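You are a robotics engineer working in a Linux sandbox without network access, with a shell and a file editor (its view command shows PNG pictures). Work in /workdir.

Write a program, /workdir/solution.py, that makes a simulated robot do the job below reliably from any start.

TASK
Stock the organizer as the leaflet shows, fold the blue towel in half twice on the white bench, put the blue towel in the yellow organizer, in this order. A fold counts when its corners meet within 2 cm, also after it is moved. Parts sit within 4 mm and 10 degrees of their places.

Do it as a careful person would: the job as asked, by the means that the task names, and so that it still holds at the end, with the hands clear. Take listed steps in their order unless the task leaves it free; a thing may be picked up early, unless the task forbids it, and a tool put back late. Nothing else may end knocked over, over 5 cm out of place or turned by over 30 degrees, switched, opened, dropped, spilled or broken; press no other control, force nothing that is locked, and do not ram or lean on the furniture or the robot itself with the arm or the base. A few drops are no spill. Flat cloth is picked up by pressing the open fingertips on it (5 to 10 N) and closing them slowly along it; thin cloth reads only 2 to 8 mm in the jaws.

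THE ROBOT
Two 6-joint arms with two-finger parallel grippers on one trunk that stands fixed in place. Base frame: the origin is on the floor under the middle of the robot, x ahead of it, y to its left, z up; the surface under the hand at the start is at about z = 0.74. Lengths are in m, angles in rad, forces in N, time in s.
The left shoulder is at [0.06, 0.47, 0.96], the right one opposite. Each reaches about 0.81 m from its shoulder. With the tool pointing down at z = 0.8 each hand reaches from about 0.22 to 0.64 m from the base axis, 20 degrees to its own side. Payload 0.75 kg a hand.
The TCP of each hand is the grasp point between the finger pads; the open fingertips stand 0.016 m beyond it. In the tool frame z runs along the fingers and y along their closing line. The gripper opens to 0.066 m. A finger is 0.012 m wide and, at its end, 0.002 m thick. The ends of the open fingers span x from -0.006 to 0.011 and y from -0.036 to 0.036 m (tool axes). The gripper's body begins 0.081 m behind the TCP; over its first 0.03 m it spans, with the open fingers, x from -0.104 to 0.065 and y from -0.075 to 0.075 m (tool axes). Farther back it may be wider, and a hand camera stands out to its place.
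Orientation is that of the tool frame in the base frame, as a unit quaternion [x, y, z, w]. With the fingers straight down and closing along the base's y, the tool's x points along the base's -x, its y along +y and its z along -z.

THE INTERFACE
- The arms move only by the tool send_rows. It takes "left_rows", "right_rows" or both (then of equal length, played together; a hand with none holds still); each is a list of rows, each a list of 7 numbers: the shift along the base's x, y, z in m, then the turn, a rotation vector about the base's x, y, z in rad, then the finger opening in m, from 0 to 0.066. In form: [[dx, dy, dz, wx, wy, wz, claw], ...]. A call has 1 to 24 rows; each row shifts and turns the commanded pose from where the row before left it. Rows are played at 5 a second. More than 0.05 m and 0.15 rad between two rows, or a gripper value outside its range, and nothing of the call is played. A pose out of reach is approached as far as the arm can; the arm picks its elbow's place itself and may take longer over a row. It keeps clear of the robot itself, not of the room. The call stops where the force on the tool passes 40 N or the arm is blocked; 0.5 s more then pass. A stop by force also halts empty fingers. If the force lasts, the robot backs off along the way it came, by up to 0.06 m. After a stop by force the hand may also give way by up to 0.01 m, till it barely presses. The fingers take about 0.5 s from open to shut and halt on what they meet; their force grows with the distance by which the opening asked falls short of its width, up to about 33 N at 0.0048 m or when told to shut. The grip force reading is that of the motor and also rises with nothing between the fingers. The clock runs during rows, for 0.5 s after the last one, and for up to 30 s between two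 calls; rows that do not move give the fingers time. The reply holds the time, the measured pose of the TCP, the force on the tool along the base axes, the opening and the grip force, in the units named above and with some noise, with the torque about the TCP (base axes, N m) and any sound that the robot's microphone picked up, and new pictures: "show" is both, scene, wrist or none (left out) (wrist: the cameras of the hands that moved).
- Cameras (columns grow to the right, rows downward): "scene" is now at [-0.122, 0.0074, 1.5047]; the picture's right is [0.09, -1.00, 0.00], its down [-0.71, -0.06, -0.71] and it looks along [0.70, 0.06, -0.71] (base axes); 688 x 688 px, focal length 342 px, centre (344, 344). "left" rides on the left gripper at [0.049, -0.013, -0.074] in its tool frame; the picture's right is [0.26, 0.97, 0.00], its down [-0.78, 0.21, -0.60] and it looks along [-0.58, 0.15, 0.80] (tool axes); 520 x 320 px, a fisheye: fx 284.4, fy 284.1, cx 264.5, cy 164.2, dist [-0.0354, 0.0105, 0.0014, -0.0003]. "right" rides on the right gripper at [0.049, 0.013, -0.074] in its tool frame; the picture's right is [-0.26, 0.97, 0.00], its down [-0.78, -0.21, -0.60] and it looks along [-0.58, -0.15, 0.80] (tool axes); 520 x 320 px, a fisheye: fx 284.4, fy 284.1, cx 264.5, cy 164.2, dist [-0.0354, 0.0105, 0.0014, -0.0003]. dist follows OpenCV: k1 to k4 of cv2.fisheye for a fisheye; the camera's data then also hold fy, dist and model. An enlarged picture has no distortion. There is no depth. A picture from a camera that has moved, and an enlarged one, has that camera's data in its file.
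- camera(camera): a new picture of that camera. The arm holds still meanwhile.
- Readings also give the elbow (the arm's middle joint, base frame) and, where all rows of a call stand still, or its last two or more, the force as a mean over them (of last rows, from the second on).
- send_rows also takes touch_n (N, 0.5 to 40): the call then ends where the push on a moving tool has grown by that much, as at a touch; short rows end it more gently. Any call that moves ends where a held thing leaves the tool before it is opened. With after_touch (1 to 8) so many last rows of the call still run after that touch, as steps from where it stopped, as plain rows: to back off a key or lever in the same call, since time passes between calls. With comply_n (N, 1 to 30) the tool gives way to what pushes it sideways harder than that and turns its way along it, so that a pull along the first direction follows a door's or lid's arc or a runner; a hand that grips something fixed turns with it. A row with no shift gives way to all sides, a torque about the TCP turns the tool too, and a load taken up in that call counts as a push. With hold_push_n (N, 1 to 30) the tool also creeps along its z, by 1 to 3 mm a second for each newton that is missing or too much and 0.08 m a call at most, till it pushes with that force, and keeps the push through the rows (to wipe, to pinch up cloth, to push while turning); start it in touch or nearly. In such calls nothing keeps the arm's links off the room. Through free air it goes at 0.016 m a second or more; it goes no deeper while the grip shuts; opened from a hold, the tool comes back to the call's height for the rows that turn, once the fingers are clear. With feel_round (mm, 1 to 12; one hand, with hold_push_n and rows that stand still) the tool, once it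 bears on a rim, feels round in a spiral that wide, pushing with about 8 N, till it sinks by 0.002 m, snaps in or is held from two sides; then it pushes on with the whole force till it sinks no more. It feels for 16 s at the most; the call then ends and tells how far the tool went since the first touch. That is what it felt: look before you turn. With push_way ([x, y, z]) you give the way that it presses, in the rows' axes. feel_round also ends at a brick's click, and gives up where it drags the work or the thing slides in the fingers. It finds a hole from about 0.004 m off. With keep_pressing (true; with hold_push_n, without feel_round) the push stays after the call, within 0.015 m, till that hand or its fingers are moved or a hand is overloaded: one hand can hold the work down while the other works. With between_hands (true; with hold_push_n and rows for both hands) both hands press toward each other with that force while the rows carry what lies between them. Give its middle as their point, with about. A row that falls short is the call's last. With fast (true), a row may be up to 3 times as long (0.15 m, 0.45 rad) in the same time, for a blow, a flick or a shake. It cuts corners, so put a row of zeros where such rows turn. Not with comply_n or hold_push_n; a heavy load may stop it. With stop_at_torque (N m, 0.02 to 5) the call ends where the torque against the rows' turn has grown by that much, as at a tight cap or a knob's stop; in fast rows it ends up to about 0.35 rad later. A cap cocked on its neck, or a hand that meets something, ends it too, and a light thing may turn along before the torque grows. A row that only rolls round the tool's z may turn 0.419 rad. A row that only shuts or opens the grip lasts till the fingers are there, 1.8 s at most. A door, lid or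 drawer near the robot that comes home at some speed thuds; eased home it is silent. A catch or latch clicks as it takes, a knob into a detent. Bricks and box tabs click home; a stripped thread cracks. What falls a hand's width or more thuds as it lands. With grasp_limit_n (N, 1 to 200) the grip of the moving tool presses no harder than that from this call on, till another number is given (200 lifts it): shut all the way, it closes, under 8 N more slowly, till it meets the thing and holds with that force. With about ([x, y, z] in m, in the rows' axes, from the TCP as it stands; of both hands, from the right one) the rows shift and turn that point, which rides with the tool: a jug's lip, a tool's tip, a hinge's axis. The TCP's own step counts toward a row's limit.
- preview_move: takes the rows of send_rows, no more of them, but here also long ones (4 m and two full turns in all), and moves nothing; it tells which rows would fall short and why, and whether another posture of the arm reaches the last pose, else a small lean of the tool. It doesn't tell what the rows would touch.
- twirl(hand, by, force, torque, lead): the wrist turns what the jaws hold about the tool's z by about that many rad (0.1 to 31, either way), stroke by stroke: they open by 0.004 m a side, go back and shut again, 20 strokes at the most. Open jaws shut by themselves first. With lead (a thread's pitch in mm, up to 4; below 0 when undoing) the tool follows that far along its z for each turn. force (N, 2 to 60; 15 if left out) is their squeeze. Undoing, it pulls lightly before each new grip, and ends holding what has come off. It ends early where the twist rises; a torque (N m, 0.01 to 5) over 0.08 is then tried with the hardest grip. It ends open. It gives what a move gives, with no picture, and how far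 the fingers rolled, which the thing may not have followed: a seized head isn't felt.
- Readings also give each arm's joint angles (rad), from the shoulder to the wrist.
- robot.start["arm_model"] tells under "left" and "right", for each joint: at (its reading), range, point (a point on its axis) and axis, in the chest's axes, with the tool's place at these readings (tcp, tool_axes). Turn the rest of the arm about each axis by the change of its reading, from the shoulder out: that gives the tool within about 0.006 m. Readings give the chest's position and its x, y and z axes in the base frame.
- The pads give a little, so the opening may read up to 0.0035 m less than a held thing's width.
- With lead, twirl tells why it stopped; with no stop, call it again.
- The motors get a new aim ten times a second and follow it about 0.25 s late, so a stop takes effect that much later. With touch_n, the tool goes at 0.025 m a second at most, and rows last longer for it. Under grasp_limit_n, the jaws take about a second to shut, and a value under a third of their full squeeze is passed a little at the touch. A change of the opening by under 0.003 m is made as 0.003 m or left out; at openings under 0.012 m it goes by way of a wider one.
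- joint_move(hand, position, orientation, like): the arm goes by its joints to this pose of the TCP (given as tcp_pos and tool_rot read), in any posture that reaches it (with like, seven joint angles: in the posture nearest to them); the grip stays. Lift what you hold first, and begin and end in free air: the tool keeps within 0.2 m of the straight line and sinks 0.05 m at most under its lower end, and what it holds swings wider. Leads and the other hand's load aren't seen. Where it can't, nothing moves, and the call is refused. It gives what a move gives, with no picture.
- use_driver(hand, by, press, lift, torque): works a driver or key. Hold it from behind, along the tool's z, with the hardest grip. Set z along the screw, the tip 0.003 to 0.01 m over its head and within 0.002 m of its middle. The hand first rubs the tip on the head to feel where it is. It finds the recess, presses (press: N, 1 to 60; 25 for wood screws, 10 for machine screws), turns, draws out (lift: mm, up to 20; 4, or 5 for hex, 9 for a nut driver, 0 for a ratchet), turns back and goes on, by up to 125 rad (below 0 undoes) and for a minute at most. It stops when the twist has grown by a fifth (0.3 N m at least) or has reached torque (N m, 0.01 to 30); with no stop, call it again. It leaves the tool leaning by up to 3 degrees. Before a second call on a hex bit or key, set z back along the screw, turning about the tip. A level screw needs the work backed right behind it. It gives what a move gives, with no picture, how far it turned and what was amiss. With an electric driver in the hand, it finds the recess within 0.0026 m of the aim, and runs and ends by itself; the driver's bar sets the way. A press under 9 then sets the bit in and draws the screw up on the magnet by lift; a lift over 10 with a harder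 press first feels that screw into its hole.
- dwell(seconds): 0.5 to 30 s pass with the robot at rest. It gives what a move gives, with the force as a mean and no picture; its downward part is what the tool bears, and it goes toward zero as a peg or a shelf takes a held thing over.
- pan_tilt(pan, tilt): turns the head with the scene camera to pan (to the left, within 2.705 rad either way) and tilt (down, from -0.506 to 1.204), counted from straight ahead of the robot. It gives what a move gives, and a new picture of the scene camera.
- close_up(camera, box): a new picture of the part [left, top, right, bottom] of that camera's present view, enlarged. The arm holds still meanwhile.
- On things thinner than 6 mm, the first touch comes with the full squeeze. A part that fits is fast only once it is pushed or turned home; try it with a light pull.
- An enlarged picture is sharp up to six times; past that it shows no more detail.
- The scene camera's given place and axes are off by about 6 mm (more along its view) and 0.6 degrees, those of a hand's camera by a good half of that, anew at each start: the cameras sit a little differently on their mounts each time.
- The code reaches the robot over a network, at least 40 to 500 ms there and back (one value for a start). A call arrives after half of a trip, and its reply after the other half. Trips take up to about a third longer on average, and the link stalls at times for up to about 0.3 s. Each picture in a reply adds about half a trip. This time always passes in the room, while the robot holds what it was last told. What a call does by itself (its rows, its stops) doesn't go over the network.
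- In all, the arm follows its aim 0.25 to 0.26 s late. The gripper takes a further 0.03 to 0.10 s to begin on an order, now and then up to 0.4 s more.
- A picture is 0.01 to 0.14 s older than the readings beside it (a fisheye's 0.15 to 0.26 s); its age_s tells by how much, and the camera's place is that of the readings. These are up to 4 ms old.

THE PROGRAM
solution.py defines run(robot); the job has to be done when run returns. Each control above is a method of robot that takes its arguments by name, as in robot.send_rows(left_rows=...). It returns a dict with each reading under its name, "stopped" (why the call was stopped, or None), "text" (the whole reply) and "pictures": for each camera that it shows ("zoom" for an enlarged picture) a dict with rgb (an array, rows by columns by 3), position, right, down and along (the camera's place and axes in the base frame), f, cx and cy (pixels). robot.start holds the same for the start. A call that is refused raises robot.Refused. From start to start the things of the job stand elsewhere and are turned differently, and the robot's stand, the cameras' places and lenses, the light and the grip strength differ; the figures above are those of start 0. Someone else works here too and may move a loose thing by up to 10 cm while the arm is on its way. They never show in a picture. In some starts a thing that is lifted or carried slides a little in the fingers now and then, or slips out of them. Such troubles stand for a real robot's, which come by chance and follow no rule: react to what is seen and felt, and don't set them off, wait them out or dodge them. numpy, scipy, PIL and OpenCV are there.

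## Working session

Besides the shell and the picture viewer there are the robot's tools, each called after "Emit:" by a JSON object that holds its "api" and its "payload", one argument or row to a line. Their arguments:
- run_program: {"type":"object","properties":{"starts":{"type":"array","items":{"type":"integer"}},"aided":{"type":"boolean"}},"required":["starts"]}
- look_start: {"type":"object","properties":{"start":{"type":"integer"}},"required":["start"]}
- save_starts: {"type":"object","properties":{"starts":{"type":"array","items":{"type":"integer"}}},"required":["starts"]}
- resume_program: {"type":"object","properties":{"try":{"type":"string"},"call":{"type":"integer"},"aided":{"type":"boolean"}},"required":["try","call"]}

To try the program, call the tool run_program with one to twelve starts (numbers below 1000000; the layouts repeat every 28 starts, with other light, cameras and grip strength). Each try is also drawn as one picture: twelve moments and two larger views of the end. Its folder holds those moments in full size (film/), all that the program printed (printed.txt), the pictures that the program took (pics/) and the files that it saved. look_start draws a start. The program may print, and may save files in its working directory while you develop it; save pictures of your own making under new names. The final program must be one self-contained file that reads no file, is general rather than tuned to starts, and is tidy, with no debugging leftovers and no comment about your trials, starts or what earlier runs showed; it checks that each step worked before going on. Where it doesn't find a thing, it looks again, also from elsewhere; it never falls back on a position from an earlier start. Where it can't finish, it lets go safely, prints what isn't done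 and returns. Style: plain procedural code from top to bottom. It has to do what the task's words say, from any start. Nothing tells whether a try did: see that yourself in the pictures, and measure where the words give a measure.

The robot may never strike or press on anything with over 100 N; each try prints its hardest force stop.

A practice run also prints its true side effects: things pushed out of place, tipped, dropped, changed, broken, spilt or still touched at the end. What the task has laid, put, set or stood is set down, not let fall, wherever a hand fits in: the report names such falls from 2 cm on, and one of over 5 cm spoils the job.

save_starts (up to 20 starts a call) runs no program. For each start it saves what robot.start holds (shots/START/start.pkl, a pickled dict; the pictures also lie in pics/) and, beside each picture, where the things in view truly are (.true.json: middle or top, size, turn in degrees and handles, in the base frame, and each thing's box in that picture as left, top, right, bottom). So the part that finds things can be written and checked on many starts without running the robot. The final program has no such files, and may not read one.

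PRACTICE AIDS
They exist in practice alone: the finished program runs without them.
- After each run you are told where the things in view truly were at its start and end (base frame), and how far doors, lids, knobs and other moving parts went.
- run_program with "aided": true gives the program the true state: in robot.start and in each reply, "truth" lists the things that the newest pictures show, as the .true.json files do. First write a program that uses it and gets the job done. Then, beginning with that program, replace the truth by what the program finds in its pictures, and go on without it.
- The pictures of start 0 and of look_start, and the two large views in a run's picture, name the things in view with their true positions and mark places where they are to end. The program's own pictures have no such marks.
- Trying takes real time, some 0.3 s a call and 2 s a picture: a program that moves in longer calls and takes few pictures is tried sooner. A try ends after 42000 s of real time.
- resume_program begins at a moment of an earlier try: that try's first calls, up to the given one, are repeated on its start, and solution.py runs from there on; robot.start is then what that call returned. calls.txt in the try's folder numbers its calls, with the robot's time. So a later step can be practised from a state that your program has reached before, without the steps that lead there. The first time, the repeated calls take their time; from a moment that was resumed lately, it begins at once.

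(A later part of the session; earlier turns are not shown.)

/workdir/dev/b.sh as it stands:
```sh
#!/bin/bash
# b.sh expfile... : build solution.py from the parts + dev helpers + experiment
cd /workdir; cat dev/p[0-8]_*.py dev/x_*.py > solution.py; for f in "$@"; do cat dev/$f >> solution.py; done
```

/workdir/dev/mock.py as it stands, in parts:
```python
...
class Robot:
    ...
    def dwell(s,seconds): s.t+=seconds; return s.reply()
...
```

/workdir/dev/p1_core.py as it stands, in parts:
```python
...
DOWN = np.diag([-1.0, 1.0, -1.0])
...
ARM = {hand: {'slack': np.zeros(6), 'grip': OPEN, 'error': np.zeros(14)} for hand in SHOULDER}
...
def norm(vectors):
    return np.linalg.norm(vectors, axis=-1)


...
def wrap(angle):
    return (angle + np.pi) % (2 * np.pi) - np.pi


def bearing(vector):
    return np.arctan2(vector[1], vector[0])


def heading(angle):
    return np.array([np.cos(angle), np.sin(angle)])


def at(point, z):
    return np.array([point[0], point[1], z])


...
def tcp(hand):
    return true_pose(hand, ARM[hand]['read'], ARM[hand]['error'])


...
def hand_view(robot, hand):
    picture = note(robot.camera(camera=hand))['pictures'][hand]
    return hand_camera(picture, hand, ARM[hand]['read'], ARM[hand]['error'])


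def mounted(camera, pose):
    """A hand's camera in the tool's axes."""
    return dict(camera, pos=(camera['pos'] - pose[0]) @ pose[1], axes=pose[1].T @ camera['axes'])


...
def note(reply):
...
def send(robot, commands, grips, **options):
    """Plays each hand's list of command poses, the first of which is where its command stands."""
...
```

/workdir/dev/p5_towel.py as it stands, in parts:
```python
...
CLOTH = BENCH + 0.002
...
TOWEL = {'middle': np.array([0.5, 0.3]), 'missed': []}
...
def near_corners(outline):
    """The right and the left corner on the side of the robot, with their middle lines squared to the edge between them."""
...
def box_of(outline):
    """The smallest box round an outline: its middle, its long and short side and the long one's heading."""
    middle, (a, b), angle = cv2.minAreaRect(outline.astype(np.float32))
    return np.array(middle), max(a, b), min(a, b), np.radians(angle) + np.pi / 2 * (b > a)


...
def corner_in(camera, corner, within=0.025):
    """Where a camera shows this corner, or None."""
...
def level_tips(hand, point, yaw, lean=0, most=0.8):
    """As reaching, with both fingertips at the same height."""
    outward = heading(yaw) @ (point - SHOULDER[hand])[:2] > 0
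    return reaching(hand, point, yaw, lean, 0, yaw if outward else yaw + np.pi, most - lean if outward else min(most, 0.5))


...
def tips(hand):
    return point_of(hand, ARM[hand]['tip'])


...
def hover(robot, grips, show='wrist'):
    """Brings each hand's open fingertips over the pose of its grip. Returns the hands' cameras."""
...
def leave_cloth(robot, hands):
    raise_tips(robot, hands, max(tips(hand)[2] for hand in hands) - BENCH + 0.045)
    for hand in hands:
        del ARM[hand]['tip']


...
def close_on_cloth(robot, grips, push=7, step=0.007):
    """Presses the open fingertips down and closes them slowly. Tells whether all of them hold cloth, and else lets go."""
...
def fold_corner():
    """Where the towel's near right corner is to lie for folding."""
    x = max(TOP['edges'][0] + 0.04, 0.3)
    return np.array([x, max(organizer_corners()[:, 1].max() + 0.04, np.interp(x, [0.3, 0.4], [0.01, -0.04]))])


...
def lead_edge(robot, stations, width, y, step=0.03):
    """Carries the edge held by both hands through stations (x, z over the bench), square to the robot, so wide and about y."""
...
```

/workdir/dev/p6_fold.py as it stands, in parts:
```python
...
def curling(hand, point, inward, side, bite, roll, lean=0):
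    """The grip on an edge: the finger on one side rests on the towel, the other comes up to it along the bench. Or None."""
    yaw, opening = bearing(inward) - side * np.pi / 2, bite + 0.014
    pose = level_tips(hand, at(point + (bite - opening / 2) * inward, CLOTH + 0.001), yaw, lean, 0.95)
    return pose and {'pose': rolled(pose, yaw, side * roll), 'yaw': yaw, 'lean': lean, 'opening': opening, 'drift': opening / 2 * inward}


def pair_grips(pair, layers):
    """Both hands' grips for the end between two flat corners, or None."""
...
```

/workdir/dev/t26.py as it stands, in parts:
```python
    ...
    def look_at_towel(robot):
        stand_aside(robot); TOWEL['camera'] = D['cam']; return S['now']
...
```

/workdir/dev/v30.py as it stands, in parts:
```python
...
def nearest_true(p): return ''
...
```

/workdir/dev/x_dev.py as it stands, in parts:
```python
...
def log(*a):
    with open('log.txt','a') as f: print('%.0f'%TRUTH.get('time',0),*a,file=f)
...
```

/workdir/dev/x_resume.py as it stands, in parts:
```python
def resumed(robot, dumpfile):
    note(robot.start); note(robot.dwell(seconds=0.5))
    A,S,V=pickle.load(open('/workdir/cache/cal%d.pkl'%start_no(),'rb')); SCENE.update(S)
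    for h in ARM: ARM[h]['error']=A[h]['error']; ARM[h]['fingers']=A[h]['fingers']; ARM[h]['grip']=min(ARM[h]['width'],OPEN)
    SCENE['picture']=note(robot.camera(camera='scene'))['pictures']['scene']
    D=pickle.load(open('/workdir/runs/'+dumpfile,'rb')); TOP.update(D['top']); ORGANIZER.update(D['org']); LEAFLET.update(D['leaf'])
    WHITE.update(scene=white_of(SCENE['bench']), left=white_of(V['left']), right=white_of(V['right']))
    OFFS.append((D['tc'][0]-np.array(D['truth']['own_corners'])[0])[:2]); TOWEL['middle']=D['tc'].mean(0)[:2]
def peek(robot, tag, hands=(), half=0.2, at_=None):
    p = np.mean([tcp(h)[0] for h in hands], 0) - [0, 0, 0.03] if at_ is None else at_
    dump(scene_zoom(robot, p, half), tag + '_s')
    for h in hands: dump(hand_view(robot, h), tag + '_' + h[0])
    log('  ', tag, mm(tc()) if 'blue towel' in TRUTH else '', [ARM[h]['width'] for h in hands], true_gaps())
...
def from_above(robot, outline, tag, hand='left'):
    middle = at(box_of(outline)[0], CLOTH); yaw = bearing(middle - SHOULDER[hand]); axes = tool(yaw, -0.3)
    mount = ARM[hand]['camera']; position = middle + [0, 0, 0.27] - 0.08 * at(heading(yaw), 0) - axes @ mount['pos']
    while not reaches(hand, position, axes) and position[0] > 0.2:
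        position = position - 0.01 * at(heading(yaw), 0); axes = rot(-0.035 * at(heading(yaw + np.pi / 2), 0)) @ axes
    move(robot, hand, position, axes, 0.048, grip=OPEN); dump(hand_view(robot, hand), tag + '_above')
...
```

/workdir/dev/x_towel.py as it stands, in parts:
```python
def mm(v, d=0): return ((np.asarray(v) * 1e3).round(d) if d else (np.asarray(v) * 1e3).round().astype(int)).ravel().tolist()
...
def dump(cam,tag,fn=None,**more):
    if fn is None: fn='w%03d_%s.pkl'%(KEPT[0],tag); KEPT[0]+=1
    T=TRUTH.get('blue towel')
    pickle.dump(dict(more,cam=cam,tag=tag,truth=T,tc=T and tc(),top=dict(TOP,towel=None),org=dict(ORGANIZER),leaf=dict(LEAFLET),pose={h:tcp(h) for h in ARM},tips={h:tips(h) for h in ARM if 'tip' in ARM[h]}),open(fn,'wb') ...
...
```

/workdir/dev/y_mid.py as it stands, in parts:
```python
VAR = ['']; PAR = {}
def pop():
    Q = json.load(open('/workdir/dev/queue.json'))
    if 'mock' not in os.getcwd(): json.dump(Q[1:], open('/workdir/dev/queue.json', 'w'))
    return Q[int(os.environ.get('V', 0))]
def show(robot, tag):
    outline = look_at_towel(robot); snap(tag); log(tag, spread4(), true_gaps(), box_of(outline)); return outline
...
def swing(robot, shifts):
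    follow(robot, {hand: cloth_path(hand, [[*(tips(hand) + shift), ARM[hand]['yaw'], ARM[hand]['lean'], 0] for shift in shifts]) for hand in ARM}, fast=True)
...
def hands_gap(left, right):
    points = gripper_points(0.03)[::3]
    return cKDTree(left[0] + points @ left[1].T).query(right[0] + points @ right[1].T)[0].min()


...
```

```bash
cd /workdir; cat dev/p6_fold.py; echo ------; cat dev/y_mid.py; echo -----; cat dev/x_resume.py dev/x_towel.py; echo ----; cat dev/e28.py dev/e32.py dev/e34.py
```

```text
# ---------------------------------------------------------------- folding the towel

INSET = 0.022                # how far from its sides the towel's end is held


def full_edge(pair):
    """Which of the towel's sides lies flat between these corners, or None."""
    side = int(edge_length(pair) > 0.306)
    square = all(abs(corner['angle'] - np.pi / 2) < 0.4 for corner in pair.values())
    return side if square and -0.024 < edge_length(pair) - SIDES[side] < 0.012 else None


def curling(hand, point, inward, side, bite, roll, lean=0):
    """The grip on an edge: the finger on one side rests on the towel, the other comes up to it along the bench. Or None."""
    yaw, opening = bearing(inward) - side * np.pi / 2, bite + 0.014
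    pose = level_tips(hand, at(point + (bite - opening / 2) * inward, CLOTH + 0.001), yaw, lean, 0.95)
    return pose and {'pose': rolled(pose, yaw, side * roll), 'yaw': yaw, 'lean': lean, 'opening': opening, 'drift': opening / 2 * inward}


def pair_grips(pair, layers):
    """Both hands' grips for the end between two flat corners, or None."""
    along, ahead = frame_of(pair)
    leans = {'left': np.interp(edge_length(pair), [0.14, 0.17, 0.2], [0.33, 0.15, 0]),      # which keep the hands apart
             'right': np.interp(edge_length(pair), [0.2, 0.27], [0.72, 0])}
    grips = {hand: curling(hand, corner['point'] - SIDE[hand] * INSET * along, ahead, SIDE[hand], 0.036, 0.027 * layers, leans[hand])
             for hand, corner in pair.items()}
    return grips if all(grips[hand] and room_at(pair[hand]['point']) > 0.012 for hand in ARM) else None


def take_end(robot, pair, layers):
    """Looks at two flat corners from close by and takes the end between them. Tells whether it did."""
    for hand, camera in hover(robot, pair_grips(pair, layers)).items():
        seen = corner_in(camera, pair[hand])
        dump(camera, 'over_' + hand[0]); log('   over', hand, seen is not None and (mm(seen - pair[hand]['point']), nearest_true(at(seen, CLOTH))))
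        if seen is None or norm(seen - pair[hand]['point']) > 0.02:
            return False
        pair[hand]['point'] = seen
    grips = pair_grips(pair, layers)
    return grips is not None and close_on_cloth(robot, grips, 10, 0.006)


def lead_end(robot, frame, stations, step=0.02):
    """Leads the held end through stations: the way ahead of a left corner (x, y, heading), the height and the hands' pitch."""
    width = norm(tips('left') - tips('right'))
    return lead_cloth(robot, {hand: [[*on_organizer((x, -INSET - k * width), BENCH + z, frame), frame[2] - SIDE[hand] * np.pi / 2,
                                      ARM[hand]['lean'], pitch / (1 + k)] for x, z, pitch in stations]
                              for k, hand in enumerate(ARM)}, step)


def lay_end(robot, frame, way, last, level, pitch):
    """Lowers the held end, going ahead or back, lets it fall on the end that lies and sweeps it flat with the trailing fingers."""
    for short, z in ((last + 0.009, 0.008), (last, 0)):
        lead_end(robot, frame, [(-way * short, level + z, pitch)], 0.013)
    tell(robot, frame, 'low%d' % (1 + (way > 0)), list(ARM))
    shift = at(0.012 * way * heading(frame[2]), 0.004)
    send(robot, {hand: [(share * shift, DOWN) for share in (0, 0.2, 0.6, 1, 1)] for hand in ARM},
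         {hand: [0.012, 0.035, 0.05, 0.05] for hand in ARM})
    lead_end(robot, frame, [(-0.01 * way, level, 0), (0.022 * way, level - 0.002, 0)], 0.013)
    leave_cloth(robot, list(ARM))


def aim_at_end(robot, frame, breadth, within):
    """The frame of the far end as the hands' cameras show its corners, or None."""
    lying = {}
    for k, hand in enumerate(ARM):
        corner = {'point': on_organizer((0, -k * breadth), 0, frame)[:2], 'inward': -heading(frame[2] + SIDE[hand] * np.pi / 4)}
        camera = hand_view(robot, hand)
        lying[hand] = {'point': corner_in(camera, corner, within)}
        seen = lying[hand]['point']; dump(camera, 'again_' + hand[0]); log('   again', hand, seen is not None and (mm(seen - corner['point']), nearest_true(at(seen, CLOTH))))  #dev
        if lying[hand]['point'] is None:
            return None
    middle, (along, ahead) = (lying['left']['point'] + lying['right']['point']) / 2, frame_of(lying)
    return np.r_[middle + breadth / 2 * along, bearing(ahead)]


def drop_end(robot, frame):
    h, d, pitch = PAR.get('h', 0.03), PAR.get('d', 0.042), PAR.get('pitch', 0.3)
    lead_end(robot, frame, [(-d - 0.045, h + 0.05, pitch / 2), (-d, h, pitch)], 0.013)
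    tell(robot, frame, 'low', list(ARM))
    shift = at(PAR.get('sx', 0.02) * heading(frame[2]), PAR.get('sz', 0.0))
    send(robot, {hand: [(share * shift, DOWN) for share in (0, 0.2, 0.6, 1, 1)] for hand in ARM},
         {hand: [0.012, 0.035, 0.05, 0.05] for hand in ARM})
    tell(robot, frame, 'open', ['left'])
    lead_end(robot, frame, [(0, (h + 0.014) / 2, 0), (0.022, 0.014, 0)], 0.013)
    leave_cloth(robot, list(ARM))


def fold_first(robot, pair, length):
    """Hangs the towel from this end, swings the other one out ahead and lays the held one on it. Tells whether it did."""
    if not take_end(robot, pair, 1):
        return False
    width, breadth = norm((tips('left') - tips('right'))[:2]), edge_length(pair)
    end = fold_corner() + [length / 2 + 0.01, breadth / 2]
    frame = np.array([end[0], end[1] + breadth / 2, 0])
    if not hang_and_swing(robot, width - 0.004, length - 0.025, end, 1) or not lead_end(robot, frame, [(-0.19, 0.135, 0), (-0.135, 0.1, 0)]):
        return False
    frame = aim_at_end(robot, frame, breadth, 0.055)
    if frame is None:
        return False
    drop_end(robot, frame)
    TOWEL['middle'] = on_organizer((-length / 4, -breadth / 2), 0, frame)[:2]
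    return True


def far_end(camera, guess, width):
    """The far left corner (x, y, heading) of the half that lies, from its far edge and the sides next to it."""
    blue = is_blue(camera['rgb'])
    bare = ~blue & (cv2.GaussianBlur(camera['rgb'], (0, 0), 1).mean(2) > 0.45 * WHITE['scene'].mean())
    shades = cv2.GaussianBlur(np.dstack([blue, bare]).astype(np.float32), (0, 0), 2)
    marks = np.array([(0, -y, 1, 0, 1) for y in np.arange(0.004, width - 0.02, 0.004)]
                     + [(-x, y, 0, side, weight * (1.5 - x / 0.06)) for x in np.arange(0.004, 0.08, 0.004)
                        for y, side, weight in ((0, 1, 1), (-width, -1, 0.4))])

    def score(poses):
        inside, outside = (sample(camera, on_organizer(marks[:, :2] + way * marks[:, 2:4], CLOTH + 0.002, poses), shades)
                           for way in (-0.0025, 0.0025))
        return (inside[..., 0] * outside[..., 1]) @ marks[:, 4]

    steps = np.meshgrid(np.arange(-0.06, 0.061, 0.004), np.arange(-0.04, 0.041, 0.004), np.arange(-0.45, 0.46, 0.05))
    poses = guess + np.stack(steps, -1).reshape(-1, 3)
    pose, best = climb(score, poses[np.argmax(score(poses))], [0.002, 0.002, 0.025])
    log('   far end', mm(pose), '%.1f' % best, nearest_true(at(pose, CLOTH)))
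    return pose if best > 10 else guess.copy()


def fold_second(robot, pair, length, breadth):
    """Takes both layers by their near end and turns them over onto the far end, like a page. Tells whether it did."""
    if not take_end(robot, pair, 2):
        return False
    back = length - 0.055
    guess = np.array([max(TOP['edges'][0] + length / 2 + 0.015, 0.25 + back), tips('left')[1] + INSET, -0.03])
    held = lead_end(robot, guess, [(tips('left')[0] - guess[0] - 0.015, 0.04, -0.1), (-back, 0.085, 0)])
    camera = scene_zoom(robot, on_organizer((-0.05, -0.07), CLOTH + 0.02, guess), 0.17); dump(camera, 'up_s')
    corner = far_end(camera, guess, breadth)
    tell(robot, corner, 'held', ['left'])
    if not held or not lead_end(robot, corner, [(0.01 - length / 2, 0.088, 0.1), (-0.09, 0.06, 0.25), (-0.055, 0.035, 0.3)]):
        lead_end(robot, guess, [(-back, 0.08, 0), (-back, 0.02, 0)])
        let_go(robot, list(ARM), 0.05)
        return False
    camera = hand_view(robot, 'left'); dump(camera, 'near_l')
    seen = corner_in(camera, {'point': corner[:2], 'inward': -heading(corner[2] + np.pi / 4)})
    log('   corner', seen is not None and (mm(seen - corner[:2]), nearest_true(at(seen, CLOTH))))
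    corner[:2] = corner[:2] if seen is None else seen
    lay_end(robot, corner, 1, 0.027, 0.016, 0.3)
    TOWEL['middle'] = on_organizer((-length / 4, -breadth / 2), 0, corner)[:2]
    return True


def iron(robot, outline, way):
    """Strokes the curl out of the pile of corners that points to this heading, and presses it flat."""
    corner, yaw = outline[np.argmax(outline @ heading(way))], way - np.pi / 2
    poses = [level_tips('left', at(corner - back * heading(way), CLOTH + z), yaw) for back, z in ((0.07, 0.014), (0.045, 0.012), (0.022, 0.009))]
    if any(pose is None for pose in poses):
        return
    hover(robot, {'left': {'pose': poses[0], 'opening': 0.02}}, None)
    move_through(robot, 'left', poses, 0.012)
    ARM['left']['tip'] = low_tip(poses[-1][1])
    log('   iron', mm(tips('left') - at(corner, BENCH)))
    hold_still(robot, 'left', [0.02] * 10, hold_push_n=10, push_way=[0, 0, -1])
    log('   ironed', mm(tips('left') - at(corner, BENCH)), true_gaps())
    ARM['left']['slack'][1] = 1
    leave_cloth(robot, ['left'])


def turn_to(robot, outline, front, goal, place, lag):
    """Shoves the folded towel to a place, with the side that faces the heading front toward the heading goal.
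    It lags behind the hand's turn by up to so much. Returns its outline and that side's heading."""
    for _ in range(3):
        middle, _, _, angle = box_of(outline)
        front += wrap(4 * (angle - front)) / 4
        turn = wrap(goal - front)
        if abs(turn) < 0.22 and norm(place - middle) < 0.035:
            break
        more = np.clip(0.6 * turn, -lag, lag)
        if not any(shove(robot, middle, middle + share * (place - middle), turn + more) for share in (1, 0.7, 0.4, 0)):
            shove(robot, middle, place, 0)
            turn = 0
        outline, front = look_at_towel(robot), front + turn
        log('  TURNED', true_gaps(), box_of(outline))
    return outline, front + wrap(4 * (box_of(outline)[3] - front)) / 4


def fold_again(robot, outline, length):
    """Turns the folded towel so that its open side faces left, and folds it from its near end. Tells whether it did."""
    place = fold_corner() + [length / 2 + 0.005, 0.11]
    outline, _ = turn_to(robot, outline, 0, -np.pi / 2, place, 0.25)
    for _ in range(2):
        pair = near_corners(outline)
        snap('turned')
        if pair_grips(pair, 2) is not None and fold_second(robot, pair, length, box_of(outline)[2] - 0.003):
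            return True
        outline = look_at_towel(robot)
        if not is_folded(outline, 1):
            break
    return False


def is_folded(outline, times):
    """Whether the outline is that of the towel folded so many times."""
    _, long, short, _ = box_of(outline)
    sizes = [SIDES / [1, 2], SIDES[::-1] / [1, 2]] if times == 1 else [SIDES[::-1] / 2]
    over = [np.array([long, short]) - size for size in sizes]
    return area_of(outline) > 0.86 * long * short and any((-0.015 < more).all() and (more < 0.02 + 0.006 * times).all() for more in over)


def open_towel(robot, outline, state):
    """Does one thing toward laying the towel flat: spreads it from two corners, drags it by one or shakes it out."""
    score, pair = best_pair(outline)
    drag = plan_drag(outline, state['drags']) if score < 0.3 * 0.75 ** len(state['drags']) else None
    state['tries'] += 1
    if (state['tries'] > 4 and score < 0.5) or state['tries'] > 7 or (drag is None and score < 0.1):
        snap('shake %.2f' % score)
        shake_out(robot, outline)
        state.update(drags=[], tries=0)
    elif drag is not None:
        snap('drag %.2f' % score, [(drag['corner']['point'], drag['end'])])
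        if not drag_towel(robot, drag):
            return
        state['drags'] = [(rot_z(drag['turn'])[:2, :2] @ way, 0.6 * weight) for way, weight in state['drags'] + [(-unit(drag['body']), 1.6)]]
    else:
        snap('pair %.2f' % score, [(pair['right']['point'], pair['left']['point'])])
        if not spread_towel(robot, pair):
            return
        state.update(drags=[], spread=True)
    TOWEL['missed'].clear()


def fold_towel(robot):
    """Opens the heap and folds the towel twice. Tells whether the folds came out right."""
    state = {'drags': [], 'tries': 0}
    for _ in range(40):
        outline = look_at_towel(robot)
        pair, spread = near_corners(outline), state.pop('spread', False)
        log('LOOK', 'area %.2f' % (area_of(outline) / SIDES.prod()), mm(edge_length(pair)), ['%.0f' % np.degrees(c['angle']) for c in pair.values()], [mm(c['straight']) for c in pair.values()], mm(pair['right']['point']), pair_grips(pair, 1) is not None)
        if (full_edge(pair) is None or area_of(outline) < (0.45 if spread else 0.7) * SIDES.prod()
                or min(min(corner['straight']) for corner in pair.values()) < 0.04 or pair_grips(pair, 1) is None):
            open_towel(robot, outline, state)
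            continue
        snap('fold', [(pair['right']['point'], pair['left']['point'])])
        width, length = np.roll(SIDES, full_edge(pair))
        if not fold_first(robot, pair, length):
            state['spread'] = True
            continue
        outline = look_at_towel(robot)
        snap('F1'); log('FOLD1', true_gaps(), box_of(outline), is_folded(outline, 1))
        if is_folded(outline, 1) and fold_again(robot, outline, width):
            outline = look_at_towel(robot)
            snap('F2'); log('FOLD2', spread4(), true_gaps(), box_of(outline), is_folded(outline, 2))
            if is_folded(outline, 2):
                iron(robot, outline, np.pi / 4)
                return True
        state['tries'] = 0
    return False


# ---------------------------------------------------------------- putting the towel away

TRAY, HALF_TRAY = np.array([0.055, 0]), np.array([0.106, 0.123])


def tray_entry():
    """The heading over the tray's nearest free wall, and how far that wall is from the tray's middle."""
    walls = ((-np.pi / 2, HALF_TRAY[1]), (np.pi, HALF_TRAY[0]), (np.pi / 2, HALF_TRAY[1]))
    return min(((wrap(ORGANIZER['pose'][2] + way), half) for way, half in walls), key=lambda wall: abs(wall[0] + np.pi / 2))


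def crease_grip(point, front, bite=0.02):
    return curling('right', point, -heading(front), 1, bite, 0.2)


def edge_in(camera, point, front):
    """How far beyond a point a camera shows the towel's edge that faces this heading. Or None."""
    steps = np.stack(np.meshgrid(np.arange(0.025, -0.025, -0.0005), np.arange(-0.03, 0.03, 0.001)), -1)
    blue = is_blue(sample(camera, on_organizer(steps, CLOTH + 0.005, np.r_[point, front])))
    rows = blue.any(1) & ~blue[:, 0]
    return np.percentile(steps[0, np.argmax(blue[rows], 1), 0], 75) if rows.sum() > 15 else None


def take_crease(robot, outline, front):
    """Takes the folded towel by the very edge of the crease that faces this heading. Tells whether it holds it."""
< truncated lines 283-287 >
...d = grip and edge_in(hover(robot, {'right': grip})['right'], point, front)
        log('   crease', beyond)
        point = point + (beyond or 0) * way
        grip = crease_grip(point, front, bite)
        if beyond is not None and grip and close_on_cloth(robot, {'right': grip}, 8, 0.006):
            return True
    return False


def draw_into_tray(robot, depth):
    """Draws the held towel, which is so deep, over the wall into the tray and lets go."""
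    (entry, half), tray = tray_entry(), on_organizer(TRAY + [0.012, 0], 0)[:2]
    peek(robot, 'T1', ['right'])
    end = min(depth / 2 - 0.01, half - 0.045)
    stations = ((-half - 0.027, 0.8), (-0.05, 0.8), (end, 0.78), (end, FLOOR + 0.014))
    lead_cloth(robot, {'right': [[*tips('right')[:2], 0.785, ARM['right']['yaw']]]
                       + [[*(tray + along * heading(entry)), z, entry + np.pi / 2] for along, z in stations]}, 0.02)
    peek(robot, 'T3', ['right'])
    let_go(robot, ['right'], 0.036)
    TOWEL['middle'] = tray


def beyond_tray(outline):
    """How far the outline reaches over the tray's walls."""
    return (np.abs(in_organizer(outline) - TRAY) - HALF_TRAY).max()


def put_towel_in(robot):
    """Puts the folded towel, whose last crease faces the robot, in the tray. Tells whether it lies within the walls."""
    front, outline = np.pi, look_at_towel(robot)
    for _ in range(6):
        (entry, half), tray, middle = tray_entry(), on_organizer(TRAY, 0)[:2], box_of(outline)[0]
        if beyond_tray(outline) < 0.006:
            return True
        if beyond_tray(middle[None]) < -0.03:
            shove(robot, middle, tray, 0, FLOOR + 0.002)
        else:
            if organizer_gap(outline).min() > -0.02:
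                place = tray - (half + 0.125) * heading(entry)
                while crease_grip(place + 0.11 * heading(entry) + [0.02, 0.02], entry) is None and place[0] > 0.4:
                    place = place - [0.01, 0]
                outline, front = turn_to(robot, outline, front, entry, place, 0.03)
                snap('staged')
            front += wrap(4 * (box_of(outline)[3] - front)) / 4
            if take_crease(robot, outline, front):
                draw_into_tray(robot, np.ptp(outline @ heading(front)))
        outline = look_at_towel(robot)
        snap('T', mid=(0.52, -0.15)); log('PUT', true_gaps(), box_of(outline), mm(beyond_tray(outline)))
    return beyond_tray(outline) < 0.006
------

VAR = ['']; PAR = {}
def pop():
    Q = json.load(open('/workdir/dev/queue.json'))
    if 'mock' not in os.getcwd(): json.dump(Q[1:], open('/workdir/dev/queue.json', 'w'))
    return Q[int(os.environ.get('V', 0))]
def show(robot, tag):
    outline = look_at_towel(robot); snap(tag); log(tag, spread4(), true_gaps(), box_of(outline)); return outline
def ridge_grips(pair, back, inset, opening):
    along, ahead = frame_of(pair); grips = {}
    leans = {'left': np.interp(edge_length(pair), [0.14, 0.17, 0.2], [0.33, 0.15, 0]), 'right': np.interp(edge_length(pair), [0.2, 0.27], [0.72, 0])}
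    for hand, corner in pair.items():
        yaw = bearing(ahead) - SIDE[hand] * np.pi / 2
        pose = level_tips(hand, at(corner['point'] - SIDE[hand] * inset * along + back * ahead, CLOTH + 0.001), yaw, leans[hand], 0.95)
        grips[hand] = pose and {'pose': pose, 'yaw': yaw, 'lean': np.arcsin(pose[1][:2, 2] @ heading(yaw)), 'opening': opening, 'drift': (0, 0)}
    return grips
def swing(robot, shifts):
    follow(robot, {hand: cloth_path(hand, [[*(tips(hand) + shift), ARM[hand]['yaw'], ARM[hand]['lean'], 0] for shift in shifts]) for hand in ARM}, fast=True)
def fold_middle(robot, pair, length, layers, way=1):
    inset, opening = PAR.get('inset', 0.016 if layers == 1 else 0.02), PAR.get('op', 0.04 if layers == 1 else 0.05)
    for hand, camera in hover(robot, ridge_grips(pair, 0.02, 0.0, opening)).items():
        seen = corner_in(camera, pair[hand]); log('   over', hand, seen is not None and (mm(seen - pair[hand]['point']), nearest_true(at(seen, CLOTH))))
        if seen is not None: pair[hand]['point'] = seen
    grips = ridge_grips(pair, length / 2, inset, opening)
    for hand, camera in hover(robot, grips).items(): dump(camera, 'mid_' + hand[0])
    if not close_on_cloth(robot, grips, PAR.get('push', 8 if layers == 1 else 12), PAR.get('step', 0.006)): return False
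    peek(robot, 'closed', list(ARM))
    if PAR.get('only'): return False
    log('leans', [ARM[h]['lean'] for h in ARM], mm(tips('left') - tips('right'))); width = (0.297 if layers == 1 else edge_length(pair)) - 2 * inset + PAR.get('dw', 0.01); y = fold_corner()[1] + 0.14; x = fold_corner()[0] + 0.055 if way > 0 else fold_corner()[0] + 0.13
    if layers == 2: y = fold_corner()[1] + 0.08
    lead_edge(robot, [((tips('left')[0] + x) / 2, length / 2 - 0.04), (x, length / 2 + 0.022)], width, y, 0.03)
    lead_edge(robot, [(x, length / 2 + 0.022)], width, y, 0.3)
    note(robot.dwell(seconds=2)); peek(robot, 'hang', at_=np.array([x, y, 0.85]), half=0.22); log('tips', mm(tips('left')), mm(tips('right')))
    swing(robot, np.array([[0.12, 0, 0], [0.08, 0, -0.07], [0.02, 0, -0.14], [-0.01, 0, -0.16]]) * [way, 1, length / 0.333])
    peek(robot, 'landed', list(ARM), at_=np.array([x + 0.05 * way, y, 0.76]), half=0.22); log('tips', mm(tips('left')), mm(tips('right')))
    lead_edge(robot, [(x - 0.025 * way, 0.012), (x - 0.06 * way, 0.008)], width, y, 0.015)
    peek(robot, 'low', at_=np.array([x + 0.05 * way, y, 0.76]), half=0.22)
    shift = at([-0.012 * way, 0], 0.004)
    send(robot, {hand: [(share * shift, DOWN) for share in (0, 0.2, 0.6, 1, 1)] for hand in ARM}, {hand: [0.012, 0.035, 0.05, 0.05] for hand in ARM})
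    leave_cloth(robot, list(ARM)); TOWEL['middle'] = np.array([x + 0.05 * way, y])
    return True
def hands_gap(left, right):
    points = gripper_points(0.03)[::3]
    return cKDTree(left[0] + points @ left[1].T).query(right[0] + points @ right[1].T)[0].min()


def wheel(robot, middle, axis, half, place, turn):
    """Presses a hand on each end of the towel, so far from its middle along the heading axis,
    and slides and turns it with both, keeping it taut. Tells whether they reach."""
    def path(hand, yaw, count):
        return [reaching(hand, at(middle + share * (place - middle) + SIDE[hand] * (half + min(0.03 * share, 0.007)) * heading(axis + share * turn),
                                  CLOTH), yaw + share * turn, most=0.9) for share in np.linspace(0, 1, count)]

    options = {hand: [(yaw, path(hand, yaw, 6)) for yaw in axis + np.arange(-4, 4) * np.pi / 4] for hand in ARM}
    options = {hand: [(yaw, poses) for yaw, poses in found if None not in poses and abs(yaw_of(hand, poses[-1]) - yaw_of(hand, poses[0]) - turn) < 1]
               for hand, found in options.items()}
    choices = [(min(min(map(hands_gap, left, right)), 0.06) - 0.01 * max(effort('left', pose) for pose in left)
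                - 0.01 * max(effort('right', pose) for pose in right) - 0.002 * (abs(yaw_of('left', left[0])) + abs(yaw_of('right', right[0]) - 1)), a, b)
               for a, left in options['left'] for b, right in options['right'] if min(map(hands_gap, left, right)) > 0.025]
    if not choices:
        return False
    yaws = dict(zip(ARM, max(choices)[1:]))
    paths = {hand: path(hand, yaw, int(max(norm(place - middle) / 0.02, abs(turn) / 0.1)) + 4) for hand, yaw in yaws.items()}
    log('   wheel', max(choices), axis, turn)
    grips = {hand: {'pose': (poses[0][0] + 0.002 * UP, poses[0][1]), 'yaw': yaws[hand], 'opening': 0} for hand, poses in paths.items()}
    hover(robot, grips, None)
    press_down(robot, grips)
    follow(robot, {hand: [(position + min(tips(hand)[2] - CLOTH - 0.002, 0.01) * UP, axes) for position, axes in poses[:1] * 2 + poses]
                   for hand, poses in paths.items()}, hold_push_n=PAR.get('wp', 8), push_way=[0, 0, -1])
    log('   wheeled', *[(mm(tcp(hand)[0] - paths[hand][-1][0]), ARM[hand]['force']) for hand in ARM])
    leave_cloth(robot, list(ARM))
    TOWEL['middle'] = place
    return True
-----

def resumed(robot, dumpfile):
    note(robot.start); note(robot.dwell(seconds=0.5))
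    A,S,V=pickle.load(open('/workdir/cache/cal%d.pkl'%start_no(),'rb')); SCENE.update(S)
    for h in ARM: ARM[h]['error']=A[h]['error']; ARM[h]['fingers']=A[h]['fingers']; ARM[h]['grip']=min(ARM[h]['width'],OPEN)
    SCENE['picture']=note(robot.camera(camera='scene'))['pictures']['scene']
    D=pickle.load(open('/workdir/runs/'+dumpfile,'rb')); TOP.update(D['top']); ORGANIZER.update(D['org']); LEAFLET.update(D['leaf'])
    WHITE.update(scene=white_of(SCENE['bench']), left=white_of(V['left']), right=white_of(V['right']))
    OFFS.append((D['tc'][0]-np.array(D['truth']['own_corners'])[0])[:2]); TOWEL['middle']=D['tc'].mean(0)[:2]
def peek(robot, tag, hands=(), half=0.2, at_=None):
    p = np.mean([tcp(h)[0] for h in hands], 0) - [0, 0, 0.03] if at_ is None else at_
    dump(scene_zoom(robot, p, half), tag + '_s')
    for h in hands: dump(hand_view(robot, h), tag + '_' + h[0])
    log('  ', tag, mm(tc()) if 'blue towel' in TRUTH else '', [ARM[h]['width'] for h in hands], true_gaps())
def tell(robot, corner, tag, hands):
    def rel(p): return str(mm((p[:2] - corner[:2]) @ rot_z(corner[2])[:2, :2]) + mm(p[2] - BENCH)).replace(' ', '')
    dump(scene_zoom(robot, on_organizer((-0.06, -0.07), CLOTH + 0.02, corner), 0.17), tag + '_s')
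    for h in hands: dump(hand_view(robot, h), tag + '_' + h[0])
    log('      ' + tag, *[rel(tips(h)) for h in ARM if 'tip' in ARM[h]], '|', *[rel(p) for p in (tc() if 'blue towel' in TRUTH else [])])
def spread4():
    if 'blue towel' not in TRUTH: return ''
    T = tc(); return 'MAX %d' % (1e3 * norm(T[:, None] - T).max())
def from_above(robot, outline, tag, hand='left'):
    middle = at(box_of(outline)[0], CLOTH); yaw = bearing(middle - SHOULDER[hand]); axes = tool(yaw, -0.3)
    mount = ARM[hand]['camera']; position = middle + [0, 0, 0.27] - 0.08 * at(heading(yaw), 0) - axes @ mount['pos']
    while not reaches(hand, position, axes) and position[0] > 0.2:
        position = position - 0.01 * at(heading(yaw), 0); axes = rot(-0.035 * at(heading(yaw + np.pi / 2), 0)) @ axes
    move(robot, hand, position, axes, 0.048, grip=OPEN); dump(hand_view(robot, hand), tag + '_above')
def look_away(robot): robot.pan_tilt(pan=0.0, tilt=-0.5)

def mm(v, d=0): return ((np.asarray(v) * 1e3).round(d) if d else (np.asarray(v) * 1e3).round().astype(int)).ravel().tolist()
OFFS = []
def tc(): return corners() + (at(np.median(OFFS, 0), 0) if OFFS else 0)
def learn_offset(outline):
    C = outline_corners(outline)
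    for p in corners():
        c = min(C, key=lambda c: norm(c['point'] - p[:2]))
        if p[2] < 0.7425 and abs(c['angle'] - 1.57) < 0.3 and norm(c['point'] - p[:2]) < 0.018: OFFS.append(c['point'] - 0.001 * c['inward'] - p[:2])
def nearest_true(p):
    if 'blue towel' not in TRUTH: return ''
    k = np.argmin(norm(tc() - p)); return 'c%d%s' % (k, str(mm(tc()[k] - p)).replace(' ', ''))
def true_gaps():
    if 'blue towel' not in TRUTH: return ''
    T = tc(); return ' '.join('%d-%d%s' % (j, i, str(mm(T[j] - T[i])).replace(' ', '')) for i in range(4) for j in range(4) if (T[i][2], i) < (T[j][2], j) and norm(T[i] - T[j]) < 0.07)
def snap(tag,arrows=(),mid=(0.52,0.2),half=0.33):
    cam=TOWEL['camera']; g=level_grid(mid,half,0.001,0.743); im=sample(cam,g)[::-1,::-1,::-1].copy()
    px=lambda q:(int((mid[1]+half-q[1])*1e3),int((mid[0]+half-q[0])*1e3)); T=TRUTH.get('blue towel')
    for k,p in enumerate(tc() if T else []):
        u=px(on_level(cam['pos'],unit(p-cam['pos']),0.743))
        cv2.circle(im,u,3,(0,0,255),1); cv2.putText(im,'%d:%d'%(k,round((p[2]-0.74)*1e3)),(u[0]+5,u[1]),0,0.7,(0,0,255),2)
    for a,b in arrows: cv2.arrowedLine(im,px(a),px(b),(0,160,0),2,tipLength=0.08)
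    cv2.putText(im,'s%d.%d %s'%(start_no(),SHOT[0],tag),(5,36),0,1.2,(0,100,0),3)
    cv2.imwrite('top%02d.png'%SHOT[0],im); dump(cam,tag,'top%02d.pkl'%SHOT[0]); SHOT[0]+=1
    log('TOP',SHOT[0]-1,tag,T and T['lies_open'],T and mm(tc()))
def dump(cam,tag,fn=None,**more):
    if fn is None: fn='w%03d_%s.pkl'%(KEPT[0],tag); KEPT[0]+=1
    T=TRUTH.get('blue towel')
    pickle.dump(dict(more,cam=cam,tag=tag,truth=T,tc=T and tc(),top=dict(TOP,towel=None),org=dict(ORGANIZER),leaf=dict(LEAFLET),pose={h:tcp(h) for h in ARM},tips={h:tips(h) for h in ARM if 'tip' in ARM[h]}),open(fn,'wb'))
def wide(robot, tag, z=0.9):
    cam = scene_zoom(robot, at(fold_corner() + [0.07, 0.16], z), 0.25); dump(cam, tag); log('  ', tag, mm(tc()) if 'blue towel' in TRUTH else '', [ARM[h]['width'] for h in ARM], true_gaps())
----

def run(robot):
    begin(robot); LIMIT[0] = TRUTH['time'] + 480
    try:
        look_over_bench(robot); home = ORGANIZER['pose']
        back = make_room(robot)
        if not fold_towel(robot): return log('NOT FOLDED')
        outline = look_at_towel(robot); snap('ironed'); log('IRONED', spread4(), true_gaps()); LIMIT[0] += 40
        ok = put_towel_in(robot); log('IN', ok, spread4())
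        if ok: log('BACK', slide_back(robot, back), mm(ORGANIZER['pose'] - home)); look_at_towel(robot); log('END', spread4(), true_gaps())
    except GiveUp as e: log('GIVEUP', e)

def run(robot):
    v = VAR[0] = pop(); resumed(robot, '064_start0/top01.pkl'); log('VARIANT', v); PAR.update(eval('dict(%s)' % v.split(':')[1]))
    for h in ARM: ARM[h]['camera'] = mounted(hand_view(robot, h), tcp(h))
    middle, long, short, angle = box_of(look_at_towel(robot)); axis = np.pi / 4 + wrap(2 * (angle - np.pi / 4)) / 2
    wheel(robot, middle, axis, 0.1, fold_corner() + [0.15, 0.1], -axis - 0.05)
    outline = show(robot, 'turned'); pair = near_corners(outline); log('BOX', mm(edge_length(pair)))
    if fold_middle(robot, pair, box_of(outline)[1] - 0.003, 2, PAR.get('way', 1)):
        outline = show(robot, 'F2'); from_above(robot, outline, "F2")

def run(robot):
    v = VAR[0] = pop(); resumed(robot, '066_start0/top00.pkl'); log('VARIANT', v); PAR.update(eval('dict(%s)' % v.split(':')[1]))
    for h in ARM: ARM[h]['camera'] = mounted(hand_view(robot, h), tcp(h))
    outline = look_at_towel(robot); T = tc(); a, b = T[1, :2], T[0, :2]; ahead = unit(b - a); yaw = bearing(ahead) - np.pi / 2
    op, lean = PAR['op'], PAR['lean']
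    pose = level_tips('left', at((a + b) / 2 + PAR['inset'] * heading(yaw), CLOTH + 0.002), yaw, lean)
    grips = {'left': {'pose': pose, 'yaw': yaw, 'lean': lean, 'opening': op, 'drift': (0, 0)}}
    hover(robot, grips); press_down(robot, grips)
    for k, w in enumerate((0.8, 0.5, 0.25, 0)):
        rub(robot, {'left': (w * op, (0, 0))}, PAR['push'], 0.005); dump(hand_view(robot, 'left'), 'st%d' % k); scene_zoom(robot, tips('left'), 0.2)
        log('  stage', w, ARM['left']['width'], mm(tips('left') - at((a + b) / 2, BENCH)), mm(turn_between(pose[1], tcp('left')[1])), mm(tc() - T))
    raise_tips(robot, ['left'], 0.04); dump(hand_view(robot, 'left'), 'st4'); log(ARM['left']['width'])
```

```bash
cd /workdir; grep -n "BODY" -A8 dev/p3_stock.py | head -40; grep -n "def tool" -A8 dev/p1_core.py; grep -n "def low_tip" -A8 dev/p4_slide.py; cat dev/two.sh dev/mm.py; cat dev/t26.py
```

```text
6:BODY = [((0, 0, -0.096), (0.03, 0.075, 0.015)), ((0.056, 0, -0.082), (0.011, 0.025, 0.011)),
7-        ((-0.07, 0, -0.12), (0.034, 0.025, 0.025)), ((0, 0, -0.16), (0.04, 0.035, 0.05))]
8-MAP = level_grid((0.55, 0.05), 0.8, 0.002)[200:-200]
9-MARGINS = {0.002: np.inf, 0.005: 3.0, 0.009: 1.0, 0.015: 0.3}    # what it costs to come closer to a thing
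10-
11-
12-def gripper_points(opening):
13-    parts = [finger_points(opening, side) for side in (-1, 1)]
14:    for middle, half in BODY:
15-        box = np.stack(np.meshgrid(*[np.linspace(-1, 1, int(size / 0.009) + 2) for size in half]), -1).reshape(-1, 3)
16-        parts.append(middle + box[(np.abs(box[:, 0]) == 1) | (box[:, 2] == 1)] * half)
17-    return np.vstack(parts)
18-
19-
20-def height_map(but=None):
21-    """How high things stand on the bench."""
22-    gap, local = organizer_gap(MAP), in_organizer(MAP)
66:def tool(yaw, tilt=0.0):
67-    """Fingers down, closing across the heading yaw, their tips tilted toward that heading."""
68-    return rot_z(yaw) @ rot_y(-tilt) @ DOWN
69-
70-
71-def turn_between(a, b):
72-    return Rotation.from_matrix(b @ a.T).as_rotvec()
73-
74-
14:def low_tip(axes):
15-    """The lowest point of the fingertips, in the tool's axes."""
16-    return np.stack(np.broadcast_arrays(0.002 + 0.006 * np.clip(-axes[..., 2, 0] / 0.1, -1, 1), 0, TIP), -1)
17-
18-
19-def strain(hand, positions, axes):
20-    return np.maximum(norm(positions - HAND * axes[..., 2] - SHOULDER[hand]) - EASY_REACH, 0)
21-
22-
#!/bin/bash
# two.sh size "specs" run1 run2 ... : one row per run
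cd /workdir; size=$1; specs=$2; shift 2; n=$(echo $specs | wc -w); i=0
for r in "$@"; do python3 dev/mm.py $r $n $size $specs; cp view/a.png /tmp/row$i.png; i=$((i+1)); done
python3 -c "
import cv2,numpy as np
cv2.imwrite('/workdir/view/a.png',np.vstack([cv2.imread('/tmp/row%d.png'%k) for k in range($i)]))"
# mm.py RUN cols size pattern... : montage of raw dumps, e.g. 0:hang_s 4:half:1
import sys,glob,pickle,cv2,numpy as np
sys.path.insert(0,'/workdir/dev')
exec(open('/workdir/dev/p1_core.py').read())
run,cols,size=sys.argv[1],int(sys.argv[2]),int(sys.argv[3]); ims=[]
for spec in sys.argv[4:]:
    s,tag,*k=spec.split(':'); F=sorted(glob.glob(f'/workdir/runs/{run}_start{s}/w*_{tag}.pkl')) if not tag.isdigit() else [f'/workdir/runs/{run}_start{s}/top{int(tag):02d}.pkl']
    for i,f in enumerate(F):
        if k and str(i) not in k[0].split(','): continue
        D=pickle.load(open(f,'rb')); c=D['cam']; im=c['rgb'][...,::-1].copy(); sc=size/max(im.shape[:2])
        im=cv2.resize(im,None,fx=sc,fy=sc,interpolation=cv2.INTER_AREA)
        if D.get('tc') is not None:
            for j,p in enumerate(D['tc']):
                u=tuple(int(v) for v in project(c,p)*sc); cv2.circle(im,u,2,(0,0,255),1); cv2.putText(im,str(j),(u[0]+3,u[1]),0,0.4,(0,0,255),1)
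        cv2.putText(im,f'{s} {tag} {i}',(3,14),0,0.5,(0,255,0),1); ims.append(im)
H=max(i.shape[0] for i in ims); ims=[cv2.copyMakeBorder(i,0,H-i.shape[0],0,size-i.shape[1],0) for i in ims]
ims+=[ims[0]*0]*(-len(ims)%cols)
cv2.imwrite('/workdir/view/a.png',np.vstack([np.hstack(ims[i:i+cols]) for i in range(0,len(ims),cols)]))

_run = run
def rect(x0, y0, x1, y1, turn=0):
    P = np.array([(x0, y0), (x1, y0), (x1, y1), (x0, y1)]); P = P.mean(0) + (P - P.mean(0)) @ rot_z(turn)[:2, :2].T
    return np.vstack([np.linspace(a, b, int(norm(a - b) / 0.002), endpoint=False) for a, b in zip(P, np.roll(P, -1, 0))])
def run(robot):
    global look_at_towel, corner_in, wheel
    D = pickle.load(open('/workdir/runs/026_start0/top02.pkl', 'rb')); TOP.update(D['top'])
    S = {'now': rect(0.335, -0.005, 0.505, 0.292)}
    def look_at_towel(robot):
        stand_aside(robot); TOWEL['camera'] = D['cam']; return S['now']
    _wheel = wheel
    def wheel(robot, middle, axis, half, place, turn):
        ok = _wheel(robot, middle, axis, half, place, turn)
        if ok: S['now'] = place + (S['now'] - middle) @ rot_z(turn)[:2, :2].T
        return ok
    corner_in = lambda cam, corner, w=0: corner['point'] + 0.002
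    _run(robot)
_fo = follow
def follow(robot, paths, grip=None, **o):
    if len(paths) == 2:
        n = max(map(len, paths.values())); P = [p + p[-1:] * (n - len(p)) for p in (paths['left'], paths['right'])]; g = list(map(hands_gap, *P))
        if min(g) < 0.03: log('      PATHGAP', mm(min(g)), mm(paths['left'][-1][0]), mm(paths['right'][-1][0]))
    return _fo(robot, paths, grip, **o)
```

```bash
cd /workdir; cat > dev/e35.py <<'EOF'

def second_grips(pair, ahead, back):
    across = np.array([-ahead[1], ahead[0]]); yaw = bearing(ahead) + np.pi / 2
    left = curling('left', pair['left']['point'] + back * ahead, -across, -1, PAR.get('bite', 0.036), PAR.get('roll', 0.055))
    pose = level_tips('right', at(pair['right']['point'] + PAR.get('ri', 0.014) * across + back * ahead, CLOTH + 0.001), yaw, PAR.get('rl', 0.72), 0.95)
    return {'left': left, 'right': {'pose': pose, 'yaw': yaw, 'lean': np.arcsin(pose[1][:2, 2] @ heading(yaw)), 'opening': 0.04, 'drift': (0, 0)}}
def fold_mid2(robot, outline, way):
    pair = near_corners(outline); _, length, breadth, angle = box_of(outline); ahead = heading(wrap(2 * angle) / 2); length -= 0.002
    for hand, camera in hover(robot, pair_grips(pair, 2)).items():
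        seen = corner_in(camera, pair[hand]); log('   over', hand, seen is not None and (mm(seen - pair[hand]['point']), nearest_true(at(seen, CLOTH))))
        if seen is not None: pair[hand]['point'] = seen
    grips = second_grips(pair, ahead, length / 2); log('gap', mm(hands_gap(grips['left']['pose'], grips['right']['pose'])), mm(length), mm(breadth))
    for hand, camera in hover(robot, grips).items(): dump(camera, 'mid_' + hand[0])
    if not close_on_cloth(robot, grips, PAR.get('push', 10), 0.006): return False
    peek(robot, 'closed', list(ARM))
    width = norm((tips('left') - tips('right'))[:2]) + PAR.get('dw', 0.012); log('span', mm(tips('left') - tips('right')))
    y = (tips('left') + tips('right'))[1] / 2; x = fold_corner()[0] + 0.055 if way > 0 else fold_corner()[0] + 0.13
    lead_edge(robot, [((tips('left')[0] + x) / 2, length / 2 - 0.04), (x, length / 2 + 0.022)], width, y, 0.03)
    lead_edge(robot, [(x, length / 2 + 0.022)], width, y, 0.3)
    note(robot.dwell(seconds=2)); peek(robot, 'hang', list(ARM), at_=np.array([x, y, 0.83]), half=0.18); log('tips', mm(tips('left')), mm(tips('right')))
    swing(robot, np.array([[0.12, 0, 0], [0.08, 0, -0.07], [0.02, 0, -0.14], [-0.01, 0, -0.16]]) * [way, 1, length / 0.333])
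    peek(robot, 'landed', list(ARM), at_=np.array([x + 0.05 * way, y, 0.76]), half=0.18); log('tips', mm(tips('left')), mm(tips('right')))
    lead_edge(robot, [(x - 0.025 * way, 0.012), (x - 0.05 * way, 0.008)], width, y, 0.015)
    shift = at([-0.012 * way, 0], 0.004)
    send(robot, {hand: [(share * shift, DOWN) for share in (0, 0.2, 0.6, 1, 1)] for hand in ARM}, {hand: [0.012, 0.035, 0.05, 0.05] for hand in ARM})
    leave_cloth(robot, list(ARM)); TOWEL['middle'] = np.array([x + 0.05 * way, y])
    return True
def run(robot):
    v = VAR[0] = pop(); resumed(robot, '066_start0/top00.pkl'); log('VARIANT', v); PAR.update(eval('dict(%s)' % v.split(':')[1]))
    for h in ARM: ARM[h]['camera'] = mounted(hand_view(robot, h), tcp(h))
    if fold_mid2(robot, look_at_towel(robot), PAR.get('way', 1)):
        outline = show(robot, 'F2'); from_above(robot, outline, "F2")
EOF
echo '["a:way=1","b:way=-1,bite=0.028"]' > dev/queue.json
dev/b.sh y_mid.py e35.py t26.py; V=0 python3 dev/mock.py 0 2>&1 | tail -5; cat /tmp/mock/999_start0/log.txt | tail -20; dev/b.sh y_mid.py e35.py
```

```text
mock ok: calls 30 sim s 39 pics 17
0 VARIANT a:way=1
8    over left ([2, 2], 'c1[75,-9,22]')
8    over right ([2, 2], 'c1[75,288,22]')
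8 gap [116] [295] [170]
8       PATHGAP [8] [327, 145, 794] [346, -150, 795]
15     down ([1, -5, -3], [-9, -7, -3]) ([4, 8, -3], [12, -6, 0])
20     closed ('left', 0.002, 'c1[106,149,-3]') ('right', 0.002, 'c2[163,384,-22]')
20    closed [449, 368, 741, 412, 285, 764, 518, 240, 741, 595, 464, 741] [0.002, 0.002] 
20 span [-49, 280, 5]
25    hang [449, 368, 741, 412, 285, 764, 518, 240, 741, 595, 464, 741] [0.002, 0.002] 
25 tips [352, 144, 895] [352, -157, 893]
26    landed [449, 368, 741, 412, 285, 764, 518, 240, 741, 595, 464, 741] [0.002, 0.002] 
26 tips [343, 144, 764] [341, -158, 752]
36 TOP 0 F2 0.36 [449, 368, 741, 412, 285, 764, 518, 240, 741, 595, 464, 741]
36 F2 MAX 257  (array([0.42  , 0.1435]), 0.296999990940094, 0.16999998688697815, np.float64(1.5707963267948966))
```

```bash
cd /workdir; sed -i "s/S = {'now': rect(0.335, -0.005, 0.505, 0.292)}/S = {'now': rect(0.3, 0.03, 0.597, 0.197) if os.environ.get('T') else rect(0.335, -0.005, 0.505, 0.292)}/" dev/t26.py
dev/b.sh y_mid.py e35.py t26.py; T=1 V=0 python3 dev/mock.py 0 2>&1 | tail -5; cat /tmp/mock/999_start0/log.txt | tail -20; dev/b.sh y_mid.py e35.py
```

```text
mock ok: calls 30 sim s 37 pics 17
0 VARIANT a:way=1
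4       PATHGAP [28] [310, 170, 795] [310, 47, 795]
8    over left ([2, 2], 'c1[110,86,22]')
8    over right ([2, 2], 'c1[110,253,22]')
8 gap [75] [295] [167]
15     down ([2, -5, -4], [-6, -9, -4]) ([0, 0, -7], [0, 0, 0])
19     closed ('left', 0.002, 'c2[61,87,-32]') ('right', 0.002, 'c2[67,193,-33]')
19    closed [449, 368, 741, 412, 285, 764, 518, 240, 741, 595, 464, 741] [0.002, 0.002] 
19 span [6, 106, -1]
24    hang [449, 368, 741, 412, 285, 764, 518, 240, 741, 595, 464, 741] [0.002, 0.002] 
24 tips [357, 157, 903] [357, 44, 892]
26    landed [449, 368, 741, 412, 285, 764, 518, 240, 741, 595, 464, 741] [0.002, 0.002] 
26 tips [347, 157, 768] [349, 46, 768]
34 TOP 0 F2 0.36 [449, 368, 741, 412, 285, 764, 518, 240, 741, 595, 464, 741]
34 F2 MAX 257  (array([0.4485, 0.1135]), 0.296999990940094, 0.16699999570846558, np.float64(3.141592653589793))
```

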